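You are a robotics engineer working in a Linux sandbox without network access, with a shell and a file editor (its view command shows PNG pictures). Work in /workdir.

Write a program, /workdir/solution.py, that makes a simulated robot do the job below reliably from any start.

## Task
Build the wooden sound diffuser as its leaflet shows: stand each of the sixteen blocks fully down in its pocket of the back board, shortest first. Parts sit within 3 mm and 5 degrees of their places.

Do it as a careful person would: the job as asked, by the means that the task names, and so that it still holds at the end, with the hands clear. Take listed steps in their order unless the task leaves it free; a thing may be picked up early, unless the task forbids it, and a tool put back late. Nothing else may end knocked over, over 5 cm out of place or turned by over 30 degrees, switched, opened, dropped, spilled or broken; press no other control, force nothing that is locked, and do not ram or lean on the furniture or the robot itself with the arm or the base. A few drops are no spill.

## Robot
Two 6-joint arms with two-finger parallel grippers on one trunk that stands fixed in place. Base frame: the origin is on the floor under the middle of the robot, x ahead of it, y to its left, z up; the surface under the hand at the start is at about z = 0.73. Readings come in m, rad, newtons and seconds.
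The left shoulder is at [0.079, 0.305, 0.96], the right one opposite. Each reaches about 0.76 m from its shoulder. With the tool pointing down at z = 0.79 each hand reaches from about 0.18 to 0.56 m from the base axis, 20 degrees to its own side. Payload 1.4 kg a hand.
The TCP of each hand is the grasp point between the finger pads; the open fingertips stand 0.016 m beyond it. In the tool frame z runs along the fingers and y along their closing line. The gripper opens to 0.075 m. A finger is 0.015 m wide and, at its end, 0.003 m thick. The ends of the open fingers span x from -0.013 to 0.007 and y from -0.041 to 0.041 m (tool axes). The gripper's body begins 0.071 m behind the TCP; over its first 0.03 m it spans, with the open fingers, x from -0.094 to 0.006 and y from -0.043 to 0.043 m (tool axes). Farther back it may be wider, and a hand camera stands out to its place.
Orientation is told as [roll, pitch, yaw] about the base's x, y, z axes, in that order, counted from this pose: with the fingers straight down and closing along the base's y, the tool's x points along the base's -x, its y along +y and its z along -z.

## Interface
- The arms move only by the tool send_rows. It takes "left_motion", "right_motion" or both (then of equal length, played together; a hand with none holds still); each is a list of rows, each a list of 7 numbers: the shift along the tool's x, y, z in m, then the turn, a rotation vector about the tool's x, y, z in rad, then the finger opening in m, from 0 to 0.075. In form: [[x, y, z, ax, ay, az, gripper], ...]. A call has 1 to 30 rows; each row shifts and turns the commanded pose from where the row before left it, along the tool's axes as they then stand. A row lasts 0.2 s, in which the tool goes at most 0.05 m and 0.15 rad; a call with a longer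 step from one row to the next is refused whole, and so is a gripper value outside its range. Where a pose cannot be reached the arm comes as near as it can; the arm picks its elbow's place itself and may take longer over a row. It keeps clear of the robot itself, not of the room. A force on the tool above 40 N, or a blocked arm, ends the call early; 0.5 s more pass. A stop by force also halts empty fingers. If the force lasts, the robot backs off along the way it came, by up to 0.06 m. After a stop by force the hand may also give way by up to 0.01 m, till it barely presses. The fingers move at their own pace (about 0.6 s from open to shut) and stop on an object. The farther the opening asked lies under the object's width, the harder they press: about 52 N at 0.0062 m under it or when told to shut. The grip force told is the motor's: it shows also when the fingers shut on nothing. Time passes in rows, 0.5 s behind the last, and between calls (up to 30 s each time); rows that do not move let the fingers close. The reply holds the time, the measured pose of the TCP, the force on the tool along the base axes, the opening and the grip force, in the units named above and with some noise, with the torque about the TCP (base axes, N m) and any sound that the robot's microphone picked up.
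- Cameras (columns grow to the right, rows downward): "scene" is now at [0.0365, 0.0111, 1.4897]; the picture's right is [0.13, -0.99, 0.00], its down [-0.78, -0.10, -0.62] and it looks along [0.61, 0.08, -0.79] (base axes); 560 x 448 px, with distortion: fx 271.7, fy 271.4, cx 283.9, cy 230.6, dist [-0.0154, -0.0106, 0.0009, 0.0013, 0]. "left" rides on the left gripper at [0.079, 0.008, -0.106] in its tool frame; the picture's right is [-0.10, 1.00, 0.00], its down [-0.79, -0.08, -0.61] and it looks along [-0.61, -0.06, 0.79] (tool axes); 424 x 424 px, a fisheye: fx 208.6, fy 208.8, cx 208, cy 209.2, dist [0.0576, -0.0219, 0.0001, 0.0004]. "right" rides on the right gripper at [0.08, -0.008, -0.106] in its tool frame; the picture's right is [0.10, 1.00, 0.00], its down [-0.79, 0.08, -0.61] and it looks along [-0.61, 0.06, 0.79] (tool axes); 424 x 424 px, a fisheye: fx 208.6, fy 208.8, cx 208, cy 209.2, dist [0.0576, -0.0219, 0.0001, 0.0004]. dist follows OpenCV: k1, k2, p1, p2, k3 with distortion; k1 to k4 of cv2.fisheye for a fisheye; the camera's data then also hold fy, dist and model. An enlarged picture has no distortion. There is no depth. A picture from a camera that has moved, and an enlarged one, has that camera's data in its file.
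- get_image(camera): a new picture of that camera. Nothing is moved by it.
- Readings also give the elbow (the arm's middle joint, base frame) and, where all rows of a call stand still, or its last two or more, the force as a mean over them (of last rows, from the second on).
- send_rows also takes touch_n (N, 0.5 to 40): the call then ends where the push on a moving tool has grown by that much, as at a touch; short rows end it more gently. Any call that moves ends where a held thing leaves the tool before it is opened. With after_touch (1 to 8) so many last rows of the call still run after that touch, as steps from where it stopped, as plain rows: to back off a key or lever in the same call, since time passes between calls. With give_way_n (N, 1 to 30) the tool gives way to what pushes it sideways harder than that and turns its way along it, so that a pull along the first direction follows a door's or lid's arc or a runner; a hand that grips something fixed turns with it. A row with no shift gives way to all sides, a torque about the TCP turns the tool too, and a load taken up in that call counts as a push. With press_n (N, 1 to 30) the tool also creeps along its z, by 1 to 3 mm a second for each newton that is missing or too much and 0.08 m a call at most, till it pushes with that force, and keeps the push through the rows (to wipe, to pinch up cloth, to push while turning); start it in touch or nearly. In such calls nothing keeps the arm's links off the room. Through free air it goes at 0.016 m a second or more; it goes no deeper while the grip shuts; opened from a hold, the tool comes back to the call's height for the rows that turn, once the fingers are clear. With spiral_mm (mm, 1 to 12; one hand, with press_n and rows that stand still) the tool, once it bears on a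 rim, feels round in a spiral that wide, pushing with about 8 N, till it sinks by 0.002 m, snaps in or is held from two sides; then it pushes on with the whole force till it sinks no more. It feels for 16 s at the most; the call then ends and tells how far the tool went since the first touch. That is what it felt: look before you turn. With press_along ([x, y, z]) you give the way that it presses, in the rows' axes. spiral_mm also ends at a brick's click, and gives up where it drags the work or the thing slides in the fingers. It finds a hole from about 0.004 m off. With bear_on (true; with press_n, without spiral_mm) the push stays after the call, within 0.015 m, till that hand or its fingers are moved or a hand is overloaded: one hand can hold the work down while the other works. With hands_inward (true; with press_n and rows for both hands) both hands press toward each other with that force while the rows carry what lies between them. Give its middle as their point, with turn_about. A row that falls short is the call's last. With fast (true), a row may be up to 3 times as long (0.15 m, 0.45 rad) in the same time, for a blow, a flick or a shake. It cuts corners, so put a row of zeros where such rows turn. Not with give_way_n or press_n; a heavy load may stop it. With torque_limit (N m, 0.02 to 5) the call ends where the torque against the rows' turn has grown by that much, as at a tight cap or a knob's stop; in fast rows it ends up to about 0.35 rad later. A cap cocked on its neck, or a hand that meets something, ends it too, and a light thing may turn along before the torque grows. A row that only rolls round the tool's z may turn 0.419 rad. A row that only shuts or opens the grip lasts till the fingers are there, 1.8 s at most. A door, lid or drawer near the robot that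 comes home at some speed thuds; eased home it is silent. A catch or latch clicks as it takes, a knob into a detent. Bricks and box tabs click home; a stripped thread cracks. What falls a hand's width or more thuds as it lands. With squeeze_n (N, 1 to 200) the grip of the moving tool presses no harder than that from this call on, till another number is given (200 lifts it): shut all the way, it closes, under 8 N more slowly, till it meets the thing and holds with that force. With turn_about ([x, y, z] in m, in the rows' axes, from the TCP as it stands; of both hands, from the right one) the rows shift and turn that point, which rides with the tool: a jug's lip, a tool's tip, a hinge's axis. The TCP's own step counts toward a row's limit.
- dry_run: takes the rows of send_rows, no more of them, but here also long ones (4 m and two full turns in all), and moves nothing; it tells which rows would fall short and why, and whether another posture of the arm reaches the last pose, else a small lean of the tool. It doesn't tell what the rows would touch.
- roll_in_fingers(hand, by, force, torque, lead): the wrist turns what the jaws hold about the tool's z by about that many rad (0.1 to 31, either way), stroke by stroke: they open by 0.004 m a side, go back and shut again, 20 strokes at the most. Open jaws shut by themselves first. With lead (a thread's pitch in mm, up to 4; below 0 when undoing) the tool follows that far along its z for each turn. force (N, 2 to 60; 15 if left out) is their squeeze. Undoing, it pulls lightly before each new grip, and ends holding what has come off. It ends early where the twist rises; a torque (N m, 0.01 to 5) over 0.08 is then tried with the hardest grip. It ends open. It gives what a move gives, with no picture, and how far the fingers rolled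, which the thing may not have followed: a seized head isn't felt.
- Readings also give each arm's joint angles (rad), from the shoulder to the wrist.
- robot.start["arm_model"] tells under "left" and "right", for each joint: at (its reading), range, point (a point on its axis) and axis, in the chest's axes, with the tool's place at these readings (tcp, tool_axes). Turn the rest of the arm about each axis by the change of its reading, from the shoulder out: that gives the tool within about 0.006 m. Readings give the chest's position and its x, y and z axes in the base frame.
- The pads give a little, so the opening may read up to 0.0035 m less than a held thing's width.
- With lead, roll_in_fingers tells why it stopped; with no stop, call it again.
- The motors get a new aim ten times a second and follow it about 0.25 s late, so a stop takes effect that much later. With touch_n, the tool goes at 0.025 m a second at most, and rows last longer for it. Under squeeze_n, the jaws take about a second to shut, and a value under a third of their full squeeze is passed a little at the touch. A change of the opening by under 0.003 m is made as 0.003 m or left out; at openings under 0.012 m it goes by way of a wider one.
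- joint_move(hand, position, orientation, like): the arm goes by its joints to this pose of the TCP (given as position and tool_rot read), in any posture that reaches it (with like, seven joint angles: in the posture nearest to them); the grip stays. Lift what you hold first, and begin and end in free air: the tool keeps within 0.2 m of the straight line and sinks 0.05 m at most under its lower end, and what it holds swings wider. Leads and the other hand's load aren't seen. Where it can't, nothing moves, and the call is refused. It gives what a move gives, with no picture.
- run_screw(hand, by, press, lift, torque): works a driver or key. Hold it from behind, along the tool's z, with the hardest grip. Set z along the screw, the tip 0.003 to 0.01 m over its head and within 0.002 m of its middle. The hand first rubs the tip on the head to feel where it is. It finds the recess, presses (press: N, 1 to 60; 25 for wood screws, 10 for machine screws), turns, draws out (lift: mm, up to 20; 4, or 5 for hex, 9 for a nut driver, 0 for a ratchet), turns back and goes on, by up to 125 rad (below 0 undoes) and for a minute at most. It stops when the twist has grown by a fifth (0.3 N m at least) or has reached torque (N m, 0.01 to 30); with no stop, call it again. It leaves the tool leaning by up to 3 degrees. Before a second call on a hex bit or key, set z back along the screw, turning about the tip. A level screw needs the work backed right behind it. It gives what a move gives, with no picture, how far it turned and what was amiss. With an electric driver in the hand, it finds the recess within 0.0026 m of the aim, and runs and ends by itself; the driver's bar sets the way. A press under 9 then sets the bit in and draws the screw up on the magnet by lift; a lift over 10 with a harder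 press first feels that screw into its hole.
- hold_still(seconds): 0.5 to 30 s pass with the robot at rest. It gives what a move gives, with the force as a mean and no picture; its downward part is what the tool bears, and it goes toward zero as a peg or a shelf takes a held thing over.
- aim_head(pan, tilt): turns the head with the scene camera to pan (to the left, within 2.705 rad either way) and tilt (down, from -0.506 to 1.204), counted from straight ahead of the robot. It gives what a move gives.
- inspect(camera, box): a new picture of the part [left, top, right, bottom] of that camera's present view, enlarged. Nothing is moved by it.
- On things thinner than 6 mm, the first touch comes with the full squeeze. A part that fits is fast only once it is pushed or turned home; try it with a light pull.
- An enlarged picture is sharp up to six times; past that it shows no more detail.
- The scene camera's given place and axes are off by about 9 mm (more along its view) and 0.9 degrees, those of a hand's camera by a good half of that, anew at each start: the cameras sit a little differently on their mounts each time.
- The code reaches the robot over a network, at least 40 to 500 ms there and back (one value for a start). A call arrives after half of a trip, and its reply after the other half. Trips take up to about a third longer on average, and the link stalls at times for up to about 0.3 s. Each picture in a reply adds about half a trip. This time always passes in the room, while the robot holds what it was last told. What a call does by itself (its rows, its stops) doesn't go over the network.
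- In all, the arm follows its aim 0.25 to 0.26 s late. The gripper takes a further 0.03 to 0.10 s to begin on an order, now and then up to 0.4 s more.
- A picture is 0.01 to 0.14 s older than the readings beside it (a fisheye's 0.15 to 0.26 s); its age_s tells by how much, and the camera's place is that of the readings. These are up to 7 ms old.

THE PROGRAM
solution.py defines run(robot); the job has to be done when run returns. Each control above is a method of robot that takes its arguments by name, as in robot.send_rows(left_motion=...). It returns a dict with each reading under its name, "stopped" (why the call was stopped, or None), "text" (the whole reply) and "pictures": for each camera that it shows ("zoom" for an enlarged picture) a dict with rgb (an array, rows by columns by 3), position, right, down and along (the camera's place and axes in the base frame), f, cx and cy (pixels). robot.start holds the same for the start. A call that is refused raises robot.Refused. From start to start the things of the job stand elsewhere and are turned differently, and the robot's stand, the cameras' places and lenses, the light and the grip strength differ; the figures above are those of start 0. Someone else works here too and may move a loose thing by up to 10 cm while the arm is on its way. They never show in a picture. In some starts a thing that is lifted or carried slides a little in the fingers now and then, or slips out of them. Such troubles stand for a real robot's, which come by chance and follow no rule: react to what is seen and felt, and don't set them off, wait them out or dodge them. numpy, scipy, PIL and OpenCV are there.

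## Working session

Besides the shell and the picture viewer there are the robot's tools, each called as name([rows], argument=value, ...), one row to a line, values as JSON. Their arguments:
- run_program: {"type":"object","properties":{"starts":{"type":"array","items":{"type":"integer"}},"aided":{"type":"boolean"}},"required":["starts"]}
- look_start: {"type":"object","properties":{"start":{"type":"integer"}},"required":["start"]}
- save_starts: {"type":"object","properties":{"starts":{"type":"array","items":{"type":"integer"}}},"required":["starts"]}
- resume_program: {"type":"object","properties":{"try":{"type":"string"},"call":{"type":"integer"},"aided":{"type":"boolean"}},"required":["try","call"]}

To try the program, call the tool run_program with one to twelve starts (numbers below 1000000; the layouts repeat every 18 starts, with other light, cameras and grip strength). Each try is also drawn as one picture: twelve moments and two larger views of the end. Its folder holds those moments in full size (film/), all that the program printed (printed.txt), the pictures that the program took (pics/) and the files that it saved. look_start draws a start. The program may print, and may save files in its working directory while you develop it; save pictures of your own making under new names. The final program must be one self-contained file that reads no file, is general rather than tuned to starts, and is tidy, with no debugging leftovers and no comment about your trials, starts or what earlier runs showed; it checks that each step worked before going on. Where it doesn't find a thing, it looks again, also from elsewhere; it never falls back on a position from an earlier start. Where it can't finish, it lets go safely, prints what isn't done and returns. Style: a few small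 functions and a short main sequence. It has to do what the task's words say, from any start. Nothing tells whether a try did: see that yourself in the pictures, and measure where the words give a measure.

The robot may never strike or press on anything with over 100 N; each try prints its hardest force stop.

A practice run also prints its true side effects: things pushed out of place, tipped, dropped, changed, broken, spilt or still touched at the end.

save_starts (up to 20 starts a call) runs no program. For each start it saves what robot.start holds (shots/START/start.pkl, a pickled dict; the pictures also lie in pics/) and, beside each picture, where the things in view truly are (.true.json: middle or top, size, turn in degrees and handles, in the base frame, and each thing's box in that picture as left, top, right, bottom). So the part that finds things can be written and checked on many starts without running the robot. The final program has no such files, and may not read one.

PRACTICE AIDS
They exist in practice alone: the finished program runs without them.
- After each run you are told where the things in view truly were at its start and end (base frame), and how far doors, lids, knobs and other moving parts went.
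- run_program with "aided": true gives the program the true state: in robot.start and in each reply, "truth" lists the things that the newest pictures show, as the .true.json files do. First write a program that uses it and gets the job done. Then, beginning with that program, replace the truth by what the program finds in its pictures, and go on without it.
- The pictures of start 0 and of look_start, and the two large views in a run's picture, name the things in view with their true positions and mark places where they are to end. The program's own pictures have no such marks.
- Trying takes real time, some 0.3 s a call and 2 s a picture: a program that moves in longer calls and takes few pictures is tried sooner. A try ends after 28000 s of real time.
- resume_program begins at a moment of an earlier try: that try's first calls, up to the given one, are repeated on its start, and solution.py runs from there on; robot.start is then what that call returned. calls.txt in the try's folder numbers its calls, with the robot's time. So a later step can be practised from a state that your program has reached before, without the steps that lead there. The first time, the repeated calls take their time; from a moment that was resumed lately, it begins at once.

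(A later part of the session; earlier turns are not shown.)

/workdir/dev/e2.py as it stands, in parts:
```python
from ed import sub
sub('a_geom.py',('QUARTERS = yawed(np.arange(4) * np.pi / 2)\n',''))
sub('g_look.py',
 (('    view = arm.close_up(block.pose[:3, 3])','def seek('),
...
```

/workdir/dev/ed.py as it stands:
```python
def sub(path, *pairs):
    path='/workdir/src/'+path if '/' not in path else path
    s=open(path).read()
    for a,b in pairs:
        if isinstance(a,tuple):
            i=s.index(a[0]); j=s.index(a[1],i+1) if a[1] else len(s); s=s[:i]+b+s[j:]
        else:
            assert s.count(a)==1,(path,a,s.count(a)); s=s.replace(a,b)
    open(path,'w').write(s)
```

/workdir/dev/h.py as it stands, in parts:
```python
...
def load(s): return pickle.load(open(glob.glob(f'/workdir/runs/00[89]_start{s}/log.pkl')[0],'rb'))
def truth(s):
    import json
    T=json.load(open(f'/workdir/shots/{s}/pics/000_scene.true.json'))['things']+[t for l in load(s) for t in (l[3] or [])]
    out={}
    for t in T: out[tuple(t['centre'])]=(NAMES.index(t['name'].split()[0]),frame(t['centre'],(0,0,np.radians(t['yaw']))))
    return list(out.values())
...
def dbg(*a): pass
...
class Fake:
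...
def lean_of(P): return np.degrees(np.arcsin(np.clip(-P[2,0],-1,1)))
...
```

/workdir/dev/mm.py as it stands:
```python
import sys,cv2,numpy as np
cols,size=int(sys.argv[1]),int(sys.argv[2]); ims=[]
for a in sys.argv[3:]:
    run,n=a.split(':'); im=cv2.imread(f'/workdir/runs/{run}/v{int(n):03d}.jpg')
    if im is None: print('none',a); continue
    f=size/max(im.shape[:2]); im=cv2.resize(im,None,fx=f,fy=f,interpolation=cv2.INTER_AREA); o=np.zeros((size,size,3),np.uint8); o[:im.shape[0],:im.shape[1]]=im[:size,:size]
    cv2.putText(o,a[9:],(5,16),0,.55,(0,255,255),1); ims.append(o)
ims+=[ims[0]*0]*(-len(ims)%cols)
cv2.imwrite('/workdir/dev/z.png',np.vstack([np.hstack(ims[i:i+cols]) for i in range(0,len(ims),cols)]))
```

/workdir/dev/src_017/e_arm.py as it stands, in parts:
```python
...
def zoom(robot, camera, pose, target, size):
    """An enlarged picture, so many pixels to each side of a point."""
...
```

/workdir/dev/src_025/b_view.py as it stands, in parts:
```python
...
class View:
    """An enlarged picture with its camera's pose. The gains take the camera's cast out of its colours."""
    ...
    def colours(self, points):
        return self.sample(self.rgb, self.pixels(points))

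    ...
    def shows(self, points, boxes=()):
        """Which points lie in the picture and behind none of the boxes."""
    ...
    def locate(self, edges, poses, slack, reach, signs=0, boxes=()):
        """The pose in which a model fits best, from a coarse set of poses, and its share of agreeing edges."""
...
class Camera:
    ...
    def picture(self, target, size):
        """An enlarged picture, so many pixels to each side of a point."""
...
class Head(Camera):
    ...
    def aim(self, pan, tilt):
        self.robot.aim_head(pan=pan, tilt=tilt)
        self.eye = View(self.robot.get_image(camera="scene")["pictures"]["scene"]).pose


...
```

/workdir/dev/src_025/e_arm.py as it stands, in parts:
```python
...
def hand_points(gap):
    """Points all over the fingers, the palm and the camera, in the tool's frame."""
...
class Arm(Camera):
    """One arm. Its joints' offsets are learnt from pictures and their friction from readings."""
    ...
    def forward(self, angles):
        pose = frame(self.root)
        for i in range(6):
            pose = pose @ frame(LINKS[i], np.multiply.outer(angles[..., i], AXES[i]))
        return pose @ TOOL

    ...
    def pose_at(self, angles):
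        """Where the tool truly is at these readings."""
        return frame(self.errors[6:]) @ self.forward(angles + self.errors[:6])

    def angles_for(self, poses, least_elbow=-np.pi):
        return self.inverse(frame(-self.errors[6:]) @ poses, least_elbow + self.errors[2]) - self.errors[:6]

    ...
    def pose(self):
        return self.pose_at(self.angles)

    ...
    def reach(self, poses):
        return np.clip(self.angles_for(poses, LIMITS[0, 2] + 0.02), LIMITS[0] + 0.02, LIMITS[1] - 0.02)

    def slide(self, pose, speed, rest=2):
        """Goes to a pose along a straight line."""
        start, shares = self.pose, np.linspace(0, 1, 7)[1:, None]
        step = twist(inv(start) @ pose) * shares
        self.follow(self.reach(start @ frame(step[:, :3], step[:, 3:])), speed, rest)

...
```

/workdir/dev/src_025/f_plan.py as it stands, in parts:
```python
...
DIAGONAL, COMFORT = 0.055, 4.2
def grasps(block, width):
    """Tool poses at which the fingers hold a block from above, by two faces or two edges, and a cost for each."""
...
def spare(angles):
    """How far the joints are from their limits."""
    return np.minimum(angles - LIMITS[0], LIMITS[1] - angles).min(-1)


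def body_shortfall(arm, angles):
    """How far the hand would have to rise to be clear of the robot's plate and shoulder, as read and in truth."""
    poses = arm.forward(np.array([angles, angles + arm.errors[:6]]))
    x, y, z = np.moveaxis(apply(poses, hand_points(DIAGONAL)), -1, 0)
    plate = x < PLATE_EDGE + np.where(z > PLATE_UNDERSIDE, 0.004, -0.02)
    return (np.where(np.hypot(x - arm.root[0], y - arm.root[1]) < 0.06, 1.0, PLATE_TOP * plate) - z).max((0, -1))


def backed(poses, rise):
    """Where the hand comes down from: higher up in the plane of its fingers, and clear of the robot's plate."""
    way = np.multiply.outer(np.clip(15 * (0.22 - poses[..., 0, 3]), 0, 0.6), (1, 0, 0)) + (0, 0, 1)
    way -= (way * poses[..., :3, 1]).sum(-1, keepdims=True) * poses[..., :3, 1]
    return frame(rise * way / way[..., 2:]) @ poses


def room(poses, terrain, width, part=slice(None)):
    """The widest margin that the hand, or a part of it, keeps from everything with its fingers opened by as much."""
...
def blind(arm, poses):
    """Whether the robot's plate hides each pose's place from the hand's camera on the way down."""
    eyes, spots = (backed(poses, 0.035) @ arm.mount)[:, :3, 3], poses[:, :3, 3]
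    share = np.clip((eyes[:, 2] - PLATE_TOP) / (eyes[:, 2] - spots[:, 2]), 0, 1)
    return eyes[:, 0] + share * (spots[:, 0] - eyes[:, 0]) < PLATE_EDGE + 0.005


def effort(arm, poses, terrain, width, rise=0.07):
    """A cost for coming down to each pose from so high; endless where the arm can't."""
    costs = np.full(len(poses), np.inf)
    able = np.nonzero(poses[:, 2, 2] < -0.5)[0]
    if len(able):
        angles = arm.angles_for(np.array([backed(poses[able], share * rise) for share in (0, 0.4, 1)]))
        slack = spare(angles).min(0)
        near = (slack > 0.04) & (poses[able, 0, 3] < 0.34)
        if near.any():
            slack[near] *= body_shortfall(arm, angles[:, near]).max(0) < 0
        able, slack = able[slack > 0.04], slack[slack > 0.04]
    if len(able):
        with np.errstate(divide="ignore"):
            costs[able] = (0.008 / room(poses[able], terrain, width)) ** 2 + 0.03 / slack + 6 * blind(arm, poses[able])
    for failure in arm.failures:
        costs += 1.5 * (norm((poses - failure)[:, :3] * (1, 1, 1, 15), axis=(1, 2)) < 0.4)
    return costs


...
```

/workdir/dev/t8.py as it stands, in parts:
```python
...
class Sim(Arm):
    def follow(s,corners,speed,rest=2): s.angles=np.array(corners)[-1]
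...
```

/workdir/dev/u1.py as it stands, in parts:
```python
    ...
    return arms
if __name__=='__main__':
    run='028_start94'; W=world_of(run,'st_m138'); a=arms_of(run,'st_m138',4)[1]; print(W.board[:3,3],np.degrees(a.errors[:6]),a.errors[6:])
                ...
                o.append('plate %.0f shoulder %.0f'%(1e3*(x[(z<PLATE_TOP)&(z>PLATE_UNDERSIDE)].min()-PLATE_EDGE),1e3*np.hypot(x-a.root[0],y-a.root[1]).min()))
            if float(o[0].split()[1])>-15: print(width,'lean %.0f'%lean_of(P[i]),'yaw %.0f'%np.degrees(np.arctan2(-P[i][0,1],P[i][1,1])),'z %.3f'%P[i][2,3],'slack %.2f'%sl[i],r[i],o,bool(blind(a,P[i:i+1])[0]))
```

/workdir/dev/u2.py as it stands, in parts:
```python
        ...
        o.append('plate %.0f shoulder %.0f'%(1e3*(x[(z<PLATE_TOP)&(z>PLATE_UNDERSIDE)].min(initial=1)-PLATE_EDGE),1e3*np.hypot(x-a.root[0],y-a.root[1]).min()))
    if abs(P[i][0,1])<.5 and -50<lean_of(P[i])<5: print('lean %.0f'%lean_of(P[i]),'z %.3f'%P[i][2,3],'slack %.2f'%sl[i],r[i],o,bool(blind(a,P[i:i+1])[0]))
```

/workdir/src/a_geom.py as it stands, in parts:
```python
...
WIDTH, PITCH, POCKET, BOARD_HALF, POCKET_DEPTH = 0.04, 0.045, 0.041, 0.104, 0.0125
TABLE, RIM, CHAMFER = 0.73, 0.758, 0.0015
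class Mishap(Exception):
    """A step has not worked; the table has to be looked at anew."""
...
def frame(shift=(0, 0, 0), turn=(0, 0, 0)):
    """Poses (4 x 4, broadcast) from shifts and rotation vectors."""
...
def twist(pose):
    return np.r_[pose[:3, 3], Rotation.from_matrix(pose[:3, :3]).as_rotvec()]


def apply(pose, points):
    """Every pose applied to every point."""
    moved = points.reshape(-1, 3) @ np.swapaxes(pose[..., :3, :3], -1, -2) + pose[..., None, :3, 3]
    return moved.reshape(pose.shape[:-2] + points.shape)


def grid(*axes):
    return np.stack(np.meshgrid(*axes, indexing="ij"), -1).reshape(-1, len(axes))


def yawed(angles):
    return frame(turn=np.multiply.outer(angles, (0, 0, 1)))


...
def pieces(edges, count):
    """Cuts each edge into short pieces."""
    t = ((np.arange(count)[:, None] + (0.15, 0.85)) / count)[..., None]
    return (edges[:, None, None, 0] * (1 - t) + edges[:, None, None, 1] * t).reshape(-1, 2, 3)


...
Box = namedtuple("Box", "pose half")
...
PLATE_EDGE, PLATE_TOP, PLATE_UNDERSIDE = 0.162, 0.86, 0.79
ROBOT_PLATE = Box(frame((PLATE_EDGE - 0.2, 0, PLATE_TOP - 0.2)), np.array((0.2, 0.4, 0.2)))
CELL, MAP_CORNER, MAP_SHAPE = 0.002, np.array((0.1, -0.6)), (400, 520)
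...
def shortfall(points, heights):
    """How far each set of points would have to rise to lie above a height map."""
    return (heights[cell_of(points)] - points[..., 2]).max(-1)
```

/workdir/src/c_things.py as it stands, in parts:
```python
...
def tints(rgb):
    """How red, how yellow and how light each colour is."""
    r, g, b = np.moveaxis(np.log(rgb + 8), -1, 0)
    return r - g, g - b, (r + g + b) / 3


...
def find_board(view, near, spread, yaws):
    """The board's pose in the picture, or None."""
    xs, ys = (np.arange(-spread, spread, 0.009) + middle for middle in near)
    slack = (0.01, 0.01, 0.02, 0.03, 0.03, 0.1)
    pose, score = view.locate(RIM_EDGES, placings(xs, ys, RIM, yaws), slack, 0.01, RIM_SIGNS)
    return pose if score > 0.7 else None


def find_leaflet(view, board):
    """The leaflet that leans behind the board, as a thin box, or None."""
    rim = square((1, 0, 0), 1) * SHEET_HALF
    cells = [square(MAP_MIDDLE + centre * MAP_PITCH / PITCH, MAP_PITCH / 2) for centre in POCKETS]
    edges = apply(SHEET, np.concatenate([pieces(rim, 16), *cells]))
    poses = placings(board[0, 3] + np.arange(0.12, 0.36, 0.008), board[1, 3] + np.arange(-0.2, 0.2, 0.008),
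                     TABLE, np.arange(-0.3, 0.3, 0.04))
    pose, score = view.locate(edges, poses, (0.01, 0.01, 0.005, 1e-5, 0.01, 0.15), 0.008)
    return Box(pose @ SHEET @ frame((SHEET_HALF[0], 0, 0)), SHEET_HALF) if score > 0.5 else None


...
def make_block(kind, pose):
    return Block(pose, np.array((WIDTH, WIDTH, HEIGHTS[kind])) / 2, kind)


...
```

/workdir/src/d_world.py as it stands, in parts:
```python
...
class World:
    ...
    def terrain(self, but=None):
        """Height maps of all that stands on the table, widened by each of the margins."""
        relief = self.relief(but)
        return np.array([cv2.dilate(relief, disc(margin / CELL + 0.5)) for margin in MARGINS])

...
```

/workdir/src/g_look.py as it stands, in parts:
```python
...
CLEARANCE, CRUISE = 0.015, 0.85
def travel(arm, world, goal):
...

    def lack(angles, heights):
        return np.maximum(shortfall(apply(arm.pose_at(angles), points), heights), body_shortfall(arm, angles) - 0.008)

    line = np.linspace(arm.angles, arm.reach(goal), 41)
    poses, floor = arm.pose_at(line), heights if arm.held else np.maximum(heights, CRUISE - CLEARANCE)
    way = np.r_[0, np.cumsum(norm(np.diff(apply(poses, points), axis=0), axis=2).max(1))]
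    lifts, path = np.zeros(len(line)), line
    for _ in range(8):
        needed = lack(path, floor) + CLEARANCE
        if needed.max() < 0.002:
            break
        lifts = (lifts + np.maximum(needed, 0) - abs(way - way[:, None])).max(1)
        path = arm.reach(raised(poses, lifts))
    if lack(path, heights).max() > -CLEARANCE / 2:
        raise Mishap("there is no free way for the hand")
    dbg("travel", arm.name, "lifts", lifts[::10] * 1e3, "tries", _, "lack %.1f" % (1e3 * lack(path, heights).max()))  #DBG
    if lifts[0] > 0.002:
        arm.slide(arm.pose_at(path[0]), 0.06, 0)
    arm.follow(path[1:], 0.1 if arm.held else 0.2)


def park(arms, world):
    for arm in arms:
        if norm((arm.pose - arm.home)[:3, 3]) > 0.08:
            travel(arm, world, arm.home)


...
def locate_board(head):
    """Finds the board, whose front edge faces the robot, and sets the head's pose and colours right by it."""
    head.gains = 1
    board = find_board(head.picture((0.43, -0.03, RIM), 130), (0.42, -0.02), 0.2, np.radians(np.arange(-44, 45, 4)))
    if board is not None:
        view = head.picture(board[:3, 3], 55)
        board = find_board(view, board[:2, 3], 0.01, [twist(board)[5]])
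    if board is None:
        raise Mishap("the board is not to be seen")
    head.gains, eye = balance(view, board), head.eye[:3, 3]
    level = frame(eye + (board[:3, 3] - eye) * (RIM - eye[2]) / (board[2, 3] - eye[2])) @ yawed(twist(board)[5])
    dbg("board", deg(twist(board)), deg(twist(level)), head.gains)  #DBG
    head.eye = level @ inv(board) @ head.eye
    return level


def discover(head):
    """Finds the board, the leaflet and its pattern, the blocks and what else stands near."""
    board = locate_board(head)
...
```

View /workdir/dev/z.png

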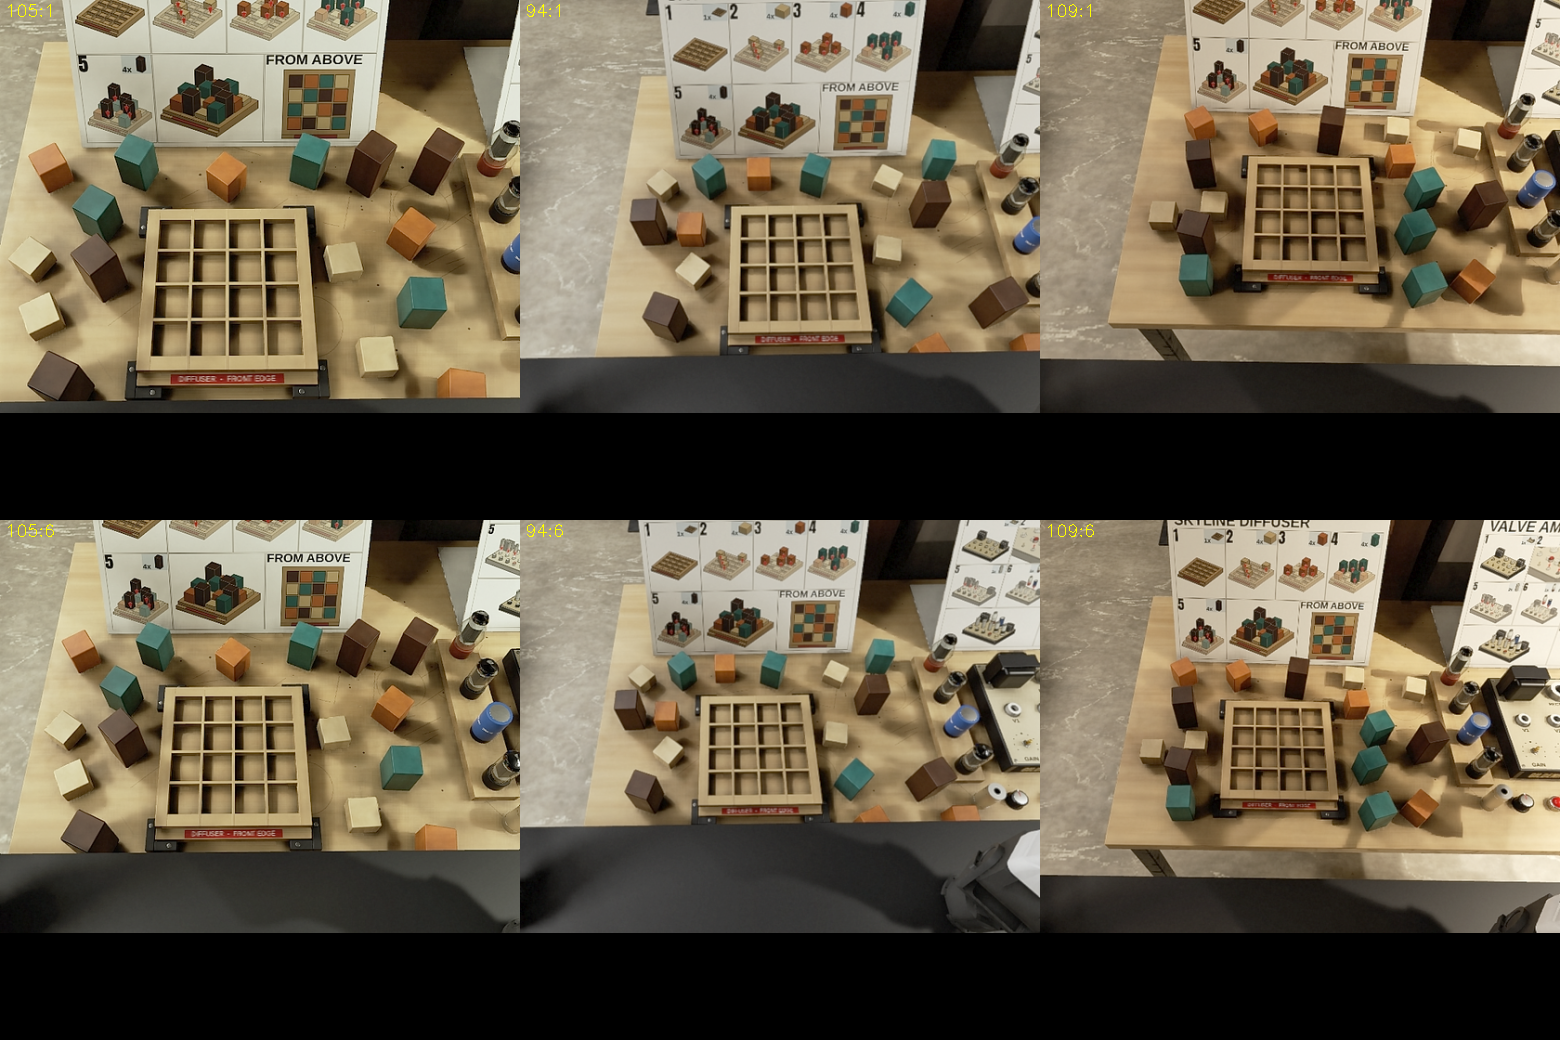

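```bash
cd /workdir/dev; cat > u6.py <<'E'
from h import *
import re
TC=pickle.load(open('truecam.pkl','rb'))
def plate(view):
    edge=pieces(np.array([[(PLATE_EDGE,-0.2,PLATE_TOP),(PLATE_EDGE,0.2,PLATE_TOP)]]),40)
    return view.locate(edge,frame(np.outer(np.arange(-0.04,0.04,0.002),(1,0,0))),(0.01,1e-5,1e-5,1e-5,1e-5,0.03),0.004,-1)
R=[]
for run in sorted(glob.glob('../runs/02[128]_start*')):
    run=run.split('/')[-1]; s=int(run.split('start')[1])%18
    import json
    P=[None]
    for f in sorted(glob.glob(f'/workdir/runs/{run}/pics/*zoom.json'),key=lambda f:int(f.split('/')[-1].split('_')[0]))[:6]:
        d=json.load(open(f)); d['rgb']=cv2.imread(f[:-4]+'png')[...,::-1]; P.append(d)
    v=View(P[2]); b=find_board(View(P[1]),(0.42,-0.02),0.2,np.radians(np.arange(-44,45,4))); b=find_board(v,b[:2,3],0.01,[twist(b)[5]])
    eye=v.pose[:3,3]; level=frame(eye+(b[:3,3]-eye)*(RIM-eye[2])/(b[2,3]-eye[2]))@yawed(twist(b)[5])
    u=View(P[6]); u.pose=level@inv(b)@v.pose
    p,sc=plate(u); e=(level-TC[s][1])[:3,3]*1e3
    R.append((e[0],p[0,3]*1e3,np.degrees(twist(level)[5]),np.degrees(twist(p)[5])))
    print(run,s,'board err',e.round(1),'yaw %.2f'%R[-1][2],'plate %.1f yaw %.2f score %.2f'%(R[-1][1],R[-1][3],sc))
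R=np.array(R); print((R[:,0]-R[:,1]).mean(),(R[:,0]-R[:,1]).std(),R[:,0].std(),(R[:,2]-R[:,3]).std(),R[:,2].std())
E
python u6.py
```

```text
021_start40 4 board err [-1.2  7.2  4. ] yaw 0.57 plate 0.5 yaw -0.17 score 0.78
021_start43 7 board err [-6.3 18.5  4. ] yaw -0.03 plate 37.1 yaw -0.01 score 0.95
021_start45 9 board err [-6.8 -4.4  4. ] yaw 0.48 plate -5.4 yaw 0.50 score 0.97
021_start49 13 board err [-6.  -3.2  4. ] yaw 0.11 plate -4.8 yaw 0.14 score 0.85
022_start54 0 board err [ 8.9 17.8  4. ] yaw -0.54 plate 10.8 yaw -0.41 score 0.78
022_start55 1 board err [ -9.3 -12.9   4. ] yaw -1.03 plate 31.1 yaw -0.39 score 0.80
022_start56 2 board err [-13.3 -17.    4. ] yaw -0.89 plate -10.8 yaw -0.88 score 0.82
022_start57 3 board err [-13.5  -3.7   4. ] yaw 0.38 plate -12.9 yaw 0.58 score 1.00
022_start59 5 board err [-5.1  6.4  4. ] yaw 0.17 plate -3.5 yaw 0.21 score 0.82
022_start60 6 board err [ 2.1 -6.5  4. ] yaw 0.39 plate 1.1 yaw 0.31 score 1.00
022_start62 8 board err [-6.9 -5.1  4. ] yaw -0.52 plate -4.6 yaw -0.46 score 0.93
022_start64 10 board err [ 9.5 -7.2  4. ] yaw -0.26 plate 11.1 yaw -0.21 score 0.80
022_start65 11 board err [9.3 4.7 4. ] yaw -0.16 plate -23.4 yaw -0.08 score 1.00
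022_start68 14 board err [6.2 7.2 4. ] yaw 0.10 plate 7.6 yaw 0.14 score 0.75
022_start70 16 board err [12.7  6.9  4. ] yaw 0.62 plate 13.6 yaw 0.63 score 0.82
022_start71 17 board err [  0.2 -13.    4. ] yaw -0.43 plate 1.9 yaw -0.46 score 0.75
028_start105 15 board err [ 0.9 10.6  4. ] yaw 0.41 plate 2.2 yaw 0.05 score 0.95
028_start107 17 board err [-2.9 -4.2  4. ] yaw -0.70 plate -2.0 yaw -0.21 score 0.85
028_start109 1 board err [4.9 2.5 4. ] yaw -0.69 plate 6.8 yaw -0.65 score 0.80
028_start90 0 board err [ 13.2 -12.5   4. ] yaw -0.32 plate 15.1 yaw -0.32 score 0.85
028_start92 2 board err [-15.7   3.5   4. ] yaw 0.20 plate -15.1 yaw -0.26 score 0.93
028_start94 4 board err [ 7.8 -3.   4. ] yaw 0.58 plate 6.5 yaw 0.03 score 0.62
028_start96 6 board err [-8.5  2.   4. ] yaw 0.62 plate -6.8 yaw 0.55 score 1.00
028_start99 9 board err [19.9 -4.6  4. ] yaw -0.03 plate 28.6 yaw -0.61 score 0.42
-3.5137073818807742 13.569878304090615 9.32572760377372 0.30473471186602114 0.4970747418404486
```

```bash
cd /workdir/dev; ./lg 028_start105 | grep -n -B6 -A3 "LOST" | head -70; cat u5.py
```

```text
234-504 p116 survey 7 9 {} 
235-504 p116 MOVE orange right 10 1.8 [0.19 -0.25 0.75] lean -15 [0.3 -0.01]
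236-504 p116 travel right lifts [0. 0. 0. 0.59 34.26] tries 1 lack -18.9
237-507 p117 look right score 0.84 fix [-1.9 1. -0.8 0. -0.3 0.1]
238-510 p118 look right score 0.56 fix [-0.6 -0.2 0.9 -0.1 -0.1 0.]
239-510 p118 doubt orange [0.19 -0.25 0.75] 0.41 0.75
240:510 p118 LOST orange [0.19 -0.25 0.75]
241-510 p118 MISHAP the block is no longer where it was
242-510 p118 travel right lifts [50.45 14.96 0. 0. 0.] tries 1 lack -15.8
243-516 p120 review ['14:0.87/0.62/0.2', '3:0.67/0.38/0.2', '9:0.84/0.69/0.6', '4:0.88/0.69/0.3', '7:0.86/0.78/0.7', '1:0.88/0.69/0.7', '12:0.79/0.78/0.1']
--
257-546 p132 survey 7 9 {} 
258-546 p132 MOVE orange right 10 3.3 [0.19 -0.25 0.76] lean -15 [0.3 -0.01]
259-546 p132 travel right lifts [0. 0. 0. 0.96 34.26] tries 1 lack -22.2
260-549 p133 look right score 0.85 fix [-3.6 -5. 1.1 -0.1 -0.6 -0.1]
261-552 p134 look right score 0.48 fix [-0. 0.7 1.5 0.1 -0.7 -0.1]
262-552 p134 doubt orange [0.19 -0.25 0.76] 0.34 0.66
263:552 p134 LOST orange [0.19 -0.25 0.76]
264-552 p134 MISHAP the block is no longer where it was
265-552 p134 travel right lifts [52.26 16.18 0. 0. 0.] tries 1 lack -15.0
266-557 p136 review ['14:0.87/0.62/0.2', '3:0.67/0.38/0.1', '9:0.88/0.69/0.6', '4:0.88/0.69/0.3', '7:0.86/0.78/0.7', '1:0.82/0.78/1.0', '12:0.86/0.78/0.1']
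--
280-588 p149 survey 7 9 {} 
281-588 p149 MOVE orange right 10 4.8 [0.19 -0.26 0.76] lean -15 [0.3 -0.01]
282-588 p149 travel right lifts [0. 0. 0. 0.77 34.26] tries 1 lack -22.3
283-592 p150 look right score 0.82 fix [-1.7 -3.9 -0.1 0. -0.7 0.2]
284-594 p151 look right score 0.54 fix [-1. 0.1 1.8 -0.2 -0.7 -0.3]
285-594 p151 doubt orange [0.19 -0.25 0.75] 0.41 0.66
286:594 p151 LOST orange [0.19 -0.25 0.75]
287-594 p151 MISHAP the block is no longer where it was
288-594 p151 travel right lifts [51.75 15.6 0. 0. 0.] tries 1 lack -15.0
289-600 p153 review ['14:0.87/0.62/0.2', '3:0.73/0.38/0.2', '9:0.88/0.69/0.6', '4:0.88/0.69/0.3', '7:0.89/0.78/0.7', '1:0.86/0.78/0.7', '12:0.86/0.78/0.1']
from h import *
TC=pickle.load(open('truecam.pkl','rb')); import re
xs,zs=np.arange(.135,.185,.001),np.arange(.77,.91,.002); tot=np.zeros((len(xs),len(zs))); N=0
for s in (107,76,78,81,84,87):
    run=f'027_start{s}'; P=pics(run); l=[x for x in open(f'../runs/{run}/dbg.txt') if ' board ' in x][0]; v=np.array(re.findall(r'-?\d+\.\d*',l),float)[6:12]
    T=frame(v[:3]/1e3,np.radians(v[3:]))@inv(frame((*TC[s%18][1][:2,3],RIM)))
    for (n,pose,_,gains,boxes,b,again),*_ in pickle.load(open(f'../runs/{run}/second.pkl','rb')):
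        if b[0][0,3]>.24: continue
        V=View(P[n],gains); V.pose=inv(T)@pose; y=b[0][1,3]
        if abs(y)>.4: continue
        e=pieces(np.array([[(0,y-.06,0),(0,y+.06,0)]]),16); G=grid(xs,[0],zs)
        ends=V.pixels(apply(frame(G),e)); al=ends[:,:,1]-ends[:,:,0]; nn=al[...,::-1]*(-1,1)/norm(al,axis=-1,keepdims=True); m=ends.mean(2)
        d=norm(V.sample(V.tone,m+1.5*nn)-V.sample(V.tone,m-1.5*nn),axis=-1)*V.shows(apply(frame(G),e.mean(1))); tot+=np.minimum(d,1.5).mean(1).reshape(len(xs),-1); N+=1
print(N); im=cv2.resize(np.uint8(255*tot/tot.max()).T[::-1],None,fx=12,fy=8,interpolation=cv2.INTER_NEAREST); cv2.imwrite('z.png',im)
for i in np.argsort(-tot.ravel())[:10]: print('%.3f %.3f %.2f'%(xs[i//len(zs)],zs[i%len(zs)],tot.ravel()[i]/N))
```

```bash
cd /workdir/dev; python mm.py 3 520 028_start105:117 028_start105:118 028_start105:134 028_start105:133 028_start105:150 028_start105:151
```

```text
(no output)
```

View /workdir/dev/z.png

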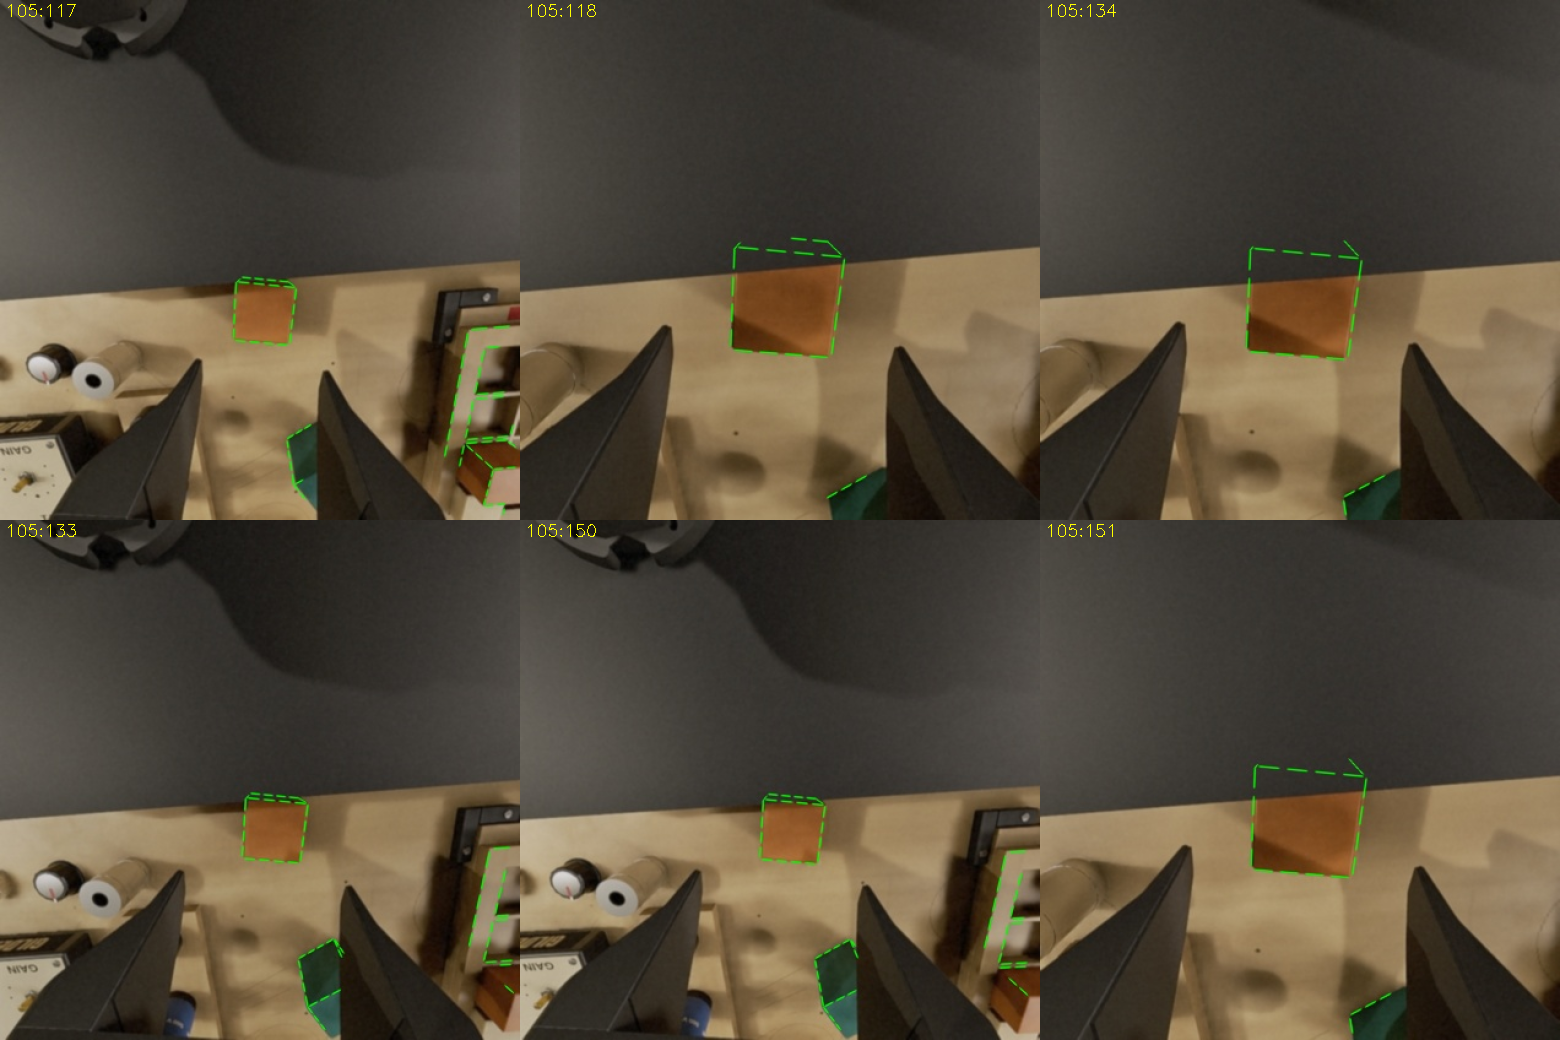

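```bash
cd /workdir/dev; cp -r ../src src_030; python - <<'E'
from ed import sub
sub('a_geom.py',
('''ROBOT_PLATE = Box(frame((PLATE_EDGE - 0.2, 0, PLATE_TOP - 0.2)), np.array((0.2, 0.4, 0.2)))''',
 '''ROBOT_PLATE = Box(frame((PLATE_EDGE - 0.195, 0, PLATE_TOP - 0.035)), np.array((0.2, 0.4, 0.037)))'''))
sub('c_things.py',
('''def find_leaflet(view, board):''',
'''def find_plate(view):
    """How far the edge of the robot's own dark plate shows ahead of its true place."""
    shifts = np.arange(-0.036, 0.036, 0.0005)
    light = tints(view.colours(grid(PLATE_EDGE + shifts, np.linspace(-0.12, 0.12, 31), [PLATE_TOP])))[2]
    light = np.median(light.reshape(len(shifts), -1), axis=1)
    rise = light[8:] - light[:-8]
    first = (rise > 0.4 * rise.max()).argmax()
    return shifts[4 + first + rise[first:first + 10].argmax()]


def find_leaflet(view, board):'''))
sub('g_look.py',
('''    head.eye = level @ inv(board) @ head.eye
    return level
''','''    head.eye = level @ inv(board) @ head.eye
    back = frame((-find_plate(head.picture((PLATE_EDGE, 0, PLATE_TOP), 90)), 0, 0))
    dbg("plate %.1f" % (-1e3 * back[0, 3]))  #DBG
    head.eye = back @ head.eye
    return back @ level
'''),
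(('    def lack(angles, heights):','def park('),'''    def lack(angles, heights):
        out, up = body_shortfall(arm, angles)
        up = np.maximum(shortfall(apply(arm.pose_at(angles), points), heights), up - 0.008) + CLEARANCE
        return np.c_[out, 0 * out, up]

    line = np.linspace(arm.angles, arm.reach(goal), 41)
    poses, floor = arm.pose_at(line), heights if arm.held else np.maximum(heights, CRUISE - CLEARANCE)
    way = np.r_[0, np.cumsum(norm(np.diff(apply(poses, points), axis=0), axis=2).max(1))]
    bulge, path = np.zeros((len(line), 3)), line
    for _ in range(8):
        needed = lack(path, floor)
        if needed.max() < 0.002:
            break
        bulge = (bulge + np.maximum(needed, 0) - abs(way - way[:, None])[..., None]).max(1)
        path = arm.reach(frame(bulge) @ poses)
    if lack(path, heights).max() > CLEARANCE / 2:
        raise Mishap("there is no free way for the hand")
    dbg("travel", arm.name, "lifts", bulge[::10, 2] * 1e3, "OUT %.0f" % (1e3 * bulge[:, 0].max()) * bool(bulge[:, 0].any()), "tries", _, "lack %.1f" % (1e3 * lack(path, heights)[:, 2].max()))  #DBG
    if bulge[0].max() > 0.002:
        arm.slide(arm.pose_at(path[0]), 0.06, 0)
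    arm.follow(path[1:], 0.1 if arm.held else 0.2)


'''))
sub('f_plan.py',
(('def body_shortfall(','def backed('),'''def body_shortfall(arm, angles):
    """How far the hand would have to move out to clear the robot's shoulder, and up to clear its plate."""
    as_read_and_true = np.array([arm.forward(angles), arm.pose_at(angles)])
    x, y, z = np.moveaxis(apply(as_read_and_true, hand_points(DIAGONAL)), -1, 0)
    out = np.interp(z, (0.92, 0.95), (0.04, 0.06)) - np.hypot(x - arm.root[0], y - arm.root[1])
    up = PLATE_TOP * (x < PLATE_EDGE + np.where(z > PLATE_UNDERSIDE, 0.004, -0.02)) - z
    return out[0].max(-1), up.max((0, -1))


'''),
('slack[near] *= body_shortfall(arm, angles[:, near]).max(0) < 0','slack[near] *= np.max(body_shortfall(arm, angles[:, near]), (0, 1)) < 0'))
E
cat > u6.py <<'E'
from h import *
import re,json
TC=pickle.load(open('truecam.pkl','rb'))
R=[]
for run in sorted(glob.glob('../runs/02[01234578]_start*')):
    run=run.split('/')[-1]; s=int(run.split('start')[1])%18
    P=[None]
    for f in sorted(glob.glob(f'/workdir/runs/{run}/pics/*zoom.json'),key=lambda f:int(f.split('/')[-1].split('_')[0]))[:6]:
        d=json.load(open(f)); d['rgb']=cv2.imread(f[:-4]+'png')[...,::-1]; P.append(d)
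    v=View(P[2]); b=find_board(View(P[1]),(0.42,-0.02),0.2,np.radians(np.arange(-44,45,4))); b=find_board(v,b[:2,3],0.01,[twist(b)[5]])
    eye=v.pose[:3,3]; level=frame(eye+(b[:3,3]-eye)*(RIM-eye[2])/(b[2,3]-eye[2]))@yawed(twist(b)[5])
    u=View(P[6]); u.pose=level@inv(b)@v.pose
    p=find_plate(u); e=(level-TC[s][1])[:3,3]*1e3
    R.append((e[0],p*1e3))
    if abs(e[0]-p*1e3+1.3)>2: print(run,s,'board err',e.round(1),'plate %.1f'%(p*1e3), u.shows(np.array([(PLATE_EDGE-.036,0,PLATE_TOP)])))
R=np.array(R); print(len(R),np.median(R[:,0]-R[:,1]),(R[:,0]-R[:,1]).std(),R[:,0].std())
E
python u6.py
```

```text
020_start22 4 board err [-12.5  -8.9   4. ] plate 2.0 [ True]
021_start45 9 board err [-6.8 -4.4  4. ] plate -34.0 [False]
022_start64 10 board err [ 9.5 -7.2  4. ] plate -24.5 [False]
022_start70 16 board err [12.7  6.9  4. ] plate -32.0 [False]
023_start81 9 board err [-10.6  -5.9   4. ] plate -33.5 [False]
023_start87 15 board err [ 2.7 -4.6  4. ] plate 17.5 [ True]
024_start99 9 board err [19.9 -4.5  4. ] plate 24.5 [False]
025_start99 9 board err [19.9 -4.5  4. ] plate 24.5 [False]
027_start81 9 board err [-10.5  -5.8   4. ] plate -34.0 [False]
028_start99 9 board err [19.9 -4.6  4. ] plate 26.0 [False]
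56 -1.7145967718528508 10.006494008003143 9.806127220821676
```

```bash
cd /workdir/dev; python - <<'E'
from ed import sub
sub('c_things.py',
(('    light = tints(view.colours(grid(PLATE_EDGE','def find_leaflet'),'''    light = tints(view.colours(grid(PLATE_EDGE + shifts, np.linspace(-0.2, 0.2, 50), [PLATE_TOP])))[2]
    rise = (light[400:] - light[:-400]).reshape(-1, 50).mean(1)
    first = (rise > 0.4 * rise.max()).argmax()
    return shifts[4 + first + rise[first:first + 10].argmax()]


'''))
E
python u6.py; cat > u7.py <<'E'
from h import *
import json,h
def first_pics(run,n=6):
    P=[None]
    for f in sorted(glob.glob(f'/workdir/runs/{run}/pics/*zoom.json'),key=lambda f:int(f.split('/')[-1].split('_')[0]))[:n]:
        d=json.load(open(f)); d['rgb']=cv2.imread(f[:-4]+'png')[...,::-1]; P.append(d)
    return P
class R:
    def __init__(s,run,n,old=True): s.p=first_pics(run,7); s.order=[1,2,6,3,4,5,6] if old else [1,2,3,4,5,6,7]; s.start=Fake(n).start
    def aim_head(s,**k): pass
    def get_image(s,**k): return {'pictures':{'scene':s.p[1]}}
    def inspect(s,**k): return {'pictures':{'zoom':s.p[s.order.pop(0)]}}
h.keep=lambda *a:0
def replay(run,old=True):
    n=int(run.split('start')[1])%18; r=R(run,n,old); H=Head(r); H.aim(0,1); W=discover(H); return r,H,W,[Arm(Fake(n),x) for x in ('left','right')]
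def table(a,W,b):
    T=W.terrain(b)
    for width in (WIDTH,DIAGONAL):
        H,c=grasps(b,width); P=b.pose@H; ang=a.angles_for(np.array([backed(P,s*.07) for s in (0,.4,1)])); sl=spare(ang).min(0); r=room(P,T,width); o,u=np.max(body_shortfall(a,ang),1); e=effort(a,P,T,width)
        for i in np.nonzero((sl>.04)&(u<.03)&(o<.01))[0]:
            print('  ',width,'lean %.0f'%lean_of(P[i]),'yaw %.0f'%np.degrees(np.arctan2(-P[i][0,1],P[i][1,1])),'z %.3f'%P[i][2,3],'slack %.2f'%sl[i],'room',r[i],'out %.0f up %.0f'%(o[i]*1e3,u[i]*1e3),'blind'*int(blind(a,P[i:i+1])[0]),'cost %.1f'%(e[i]+c[i]))
if __name__=='__main__':
  for run in sys.argv[1:]:
    r,H,W,arms=replay(run); b=[make_block(k,M) for k,M in truth(4) if M[1,3]<-.36 and M[0,3]<.2][0]
    TC=pickle.load(open('truecam.pkl','rb')); D=W.board@inv(frame((*TC[4][1][:2,3],RIM))); b=b._replace(pose=D@b.pose); print(run,len(W.loose),(W.board-TC[4][1])[:2,3]*1e3,b.pose[:2,3])
    W.loose=[x for x in W.loose if norm(x.pose[:2,3]-b.pose[:2,3])>.1]+[b]; arms[1].errors[7]=(W.board-TC[4][1])[1,3]
    table(arms[1],W,b)
E
python u7.py 028_start94 021_start40 020_start22
```

```text
020_start22 4 board err [-12.5  -8.9   4. ] plate -8.5 [ True]
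021_start45 9 board err [-6.8 -4.4  4. ] plate -34.0 [False]
022_start64 10 board err [ 9.5 -7.2  4. ] plate -22.5 [False]
022_start65 11 board err [9.3 4.7 4. ] plate -22.5 [False]
022_start70 16 board err [12.7  6.9  4. ] plate -31.5 [False]
023_start81 9 board err [-10.6  -5.9   4. ] plate -34.0 [False]
024_start99 9 board err [19.9 -4.5  4. ] plate 24.5 [False]
025_start99 9 board err [19.9 -4.5  4. ] plate 24.5 [False]
027_start81 9 board err [-10.5  -5.8   4. ] plate -34.0 [False]
028_start99 9 board err [19.9 -4.6  4. ] plate 26.0 [False]
56 -1.5203817918879101 10.269607148628431 9.806127220821676
028_start94 14 [-0.207 -2.985] [ 0.188 -0.377]
   0.04 lean -50 yaw 1 z 0.782 slack 0.13 room 0.0 out -85 up -747  cost inf
   0.04 lean -50 yaw 1 z 0.772 slack 0.15 room 0.0 out -85 up -737  cost inf
   0.04 lean -45 yaw 1 z 0.783 slack 0.19 room 0.0 out -85 up -758  cost inf
   0.04 lean -45 yaw 1 z 0.773 slack 0.22 room 0.0 out -85 up -748  cost inf
   0.04 lean -40 yaw 1 z 0.783 slack 0.25 room 0.0 out -82 up -765  cost inf
   0.04 lean -40 yaw 1 z 0.773 slack 0.28 room 0.0 out -82 up -755  cost inf
   0.04 lean -35 yaw 1 z 0.784 slack 0.31 room 0.0 out -70 up -765  cost inf
   0.04 lean -35 yaw 1 z 0.774 slack 0.35 room 0.0 out -70 up -755  cost inf
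   0.04 lean -25 yaw 1 z 0.784 slack 0.44 room 0.0 out -46 up -60  cost inf
   0.04 lean -25 yaw 1 z 0.774 slack 0.48 room 0.0 out -49 up -50  cost inf
   0.04 lean -15 yaw 1 z 0.784 slack 0.57 room 0.0 out -24 up -47  cost inf
   0.04 lean -15 yaw 1 z 0.774 slack 0.59 room 0.0 out -30 up -37  cost inf
   0.04 lean -5 yaw 1 z 0.783 slack 0.45 room 0.0 out -10 up -37 blind cost inf
   0.04 lean -5 yaw 1 z 0.773 slack 0.44 room 0.0 out -10 up -27 blind cost inf
   0.04 lean 3 yaw 1 z 0.782 slack 0.33 room 0.006 out -1 up -26 blind cost 8.2
   0.04 lean 3 yaw 1 z 0.772 slack 0.32 room 0.004 out -8 up -16 blind cost 10.3
   0.04 lean 10 yaw 1 z 0.783 slack 0.24 room 0.008 out -1 up -12 blind cost 7.4
   0.04 lean 10 yaw 1 z 0.773 slack 0.22 room 0.006 out -1 up -2 blind cost 8.1
   0.04 lean 15 yaw 1 z 0.784 slack 0.17 room 0.008 out 4 up 28 blind cost inf
021_start40 14 [-1.202  7.244] [ 0.187 -0.367]
   0.04 lean -50 yaw 1 z 0.782 slack 0.13 room 0.0 out -84 up -747  cost inf
   0.04 lean -50 yaw 1 z 0.772 slack 0.15 room 0.0 out -84 up -737  cost inf
   0.04 lean -45 yaw 1 z 0.783 slack 0.19 room 0.0 out -84 up -758  cost inf
   0.04 lean -45 yaw 1 z 0.773 slack 0.22 room 0.0 out -84 up -748  cost inf
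   0.04 lean -40 yaw 1 z 0.783 slack 0.25 room 0.0 out -81 up -765  cost inf
   0.04 lean -40 yaw 1 z 0.773 slack 0.28 room 0.0 out -82 up -755  cost inf
   0.04 lean -35 yaw 1 z 0.784 slack 0.31 room 0.0 out -69 up -765  cost inf
   0.04 lean -35 yaw 1 z 0.774 slack 0.35 room 0.0 out -69 up -755  cost inf
   0.04 lean -25 yaw 1 z 0.784 slack 0.44 room 0.0 out -46 up -60  cost inf
   0.04 lean -25 yaw 1 z 0.774 slack 0.48 room 0.0 out -49 up -50  cost inf
   0.04 lean -15 yaw 1 z 0.784 slack 0.57 room 0.0 out -23 up -47  cost inf
   0.04 lean -15 yaw 1 z 0.774 slack 0.58 room 0.0 out -30 up -37  cost inf
   0.04 lean -5 yaw 1 z 0.783 slack 0.44 room 0.0 out -10 up -37 blind cost inf
   0.04 lean -5 yaw 1 z 0.773 slack 0.43 room 0.0 out -10 up -27 blind cost inf
   0.04 lean 3 yaw 1 z 0.782 slack 0.33 room 0.002 out -1 up -26 blind cost 22.4
   0.04 lean 3 yaw 1 z 0.772 slack 0.31 room 0.002 out -8 up -16 blind cost 22.3
   0.04 lean 10 yaw 1 z 0.783 slack 0.23 room 0.008 out -1 up 9 blind cost inf
   0.04 lean 10 yaw 1 z 0.773 slack 0.22 room 0.008 out -1 up 19 blind cost inf
   0.04 lean 15 yaw 1 z 0.784 slack 0.17 room 0.016 out 4 up 28 blind cost inf
020_start22 14 [-3.955 -8.873] [ 0.176 -0.38 ]
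   0.04 lean -50 yaw -1 z 0.782 slack 0.12 room 0.0 out -72 up -747  cost inf
   0.04 lean -50 yaw -1 z 0.772 slack 0.15 room 0.0 out -72 up -737  cost inf
   0.04 lean -45 yaw -1 z 0.783 slack 0.18 room 0.0 out -72 up -758  cost inf
   0.04 lean -45 yaw -1 z 0.773 slack 0.21 room 0.0 out -72 up -748  cost inf
   0.04 lean -40 yaw -1 z 0.783 slack 0.25 room 0.0 out -69 up -765  cost inf
   0.04 lean -40 yaw -1 z 0.773 slack 0.28 room 0.0 out -72 up -755  cost inf
   0.04 lean -35 yaw -1 z 0.784 slack 0.31 room 0.0 out -58 up -74  cost inf
   0.04 lean -35 yaw -1 z 0.774 slack 0.34 room 0.0 out -62 up -64  cost inf
   0.04 lean -25 yaw -1 z 0.784 slack 0.44 room 0.0 out -35 up -53  cost inf
   0.04 lean -25 yaw -1 z 0.774 slack 0.48 room 0.0 out -37 up -43  cost inf
   0.04 lean -15 yaw -1 z 0.784 slack 0.54 room 0.0 out -11 up -47 blind cost inf
   0.04 lean -15 yaw -1 z 0.774 slack 0.53 room 0.0 out -18 up -37 blind cost inf
   0.04 lean -5 yaw -1 z 0.783 slack 0.40 room 0.0 out -1 up -37 blind cost inf
   0.04 lean -5 yaw -1 z 0.773 slack 0.39 room 0.0 out -1 up -27 blind cost inf
```

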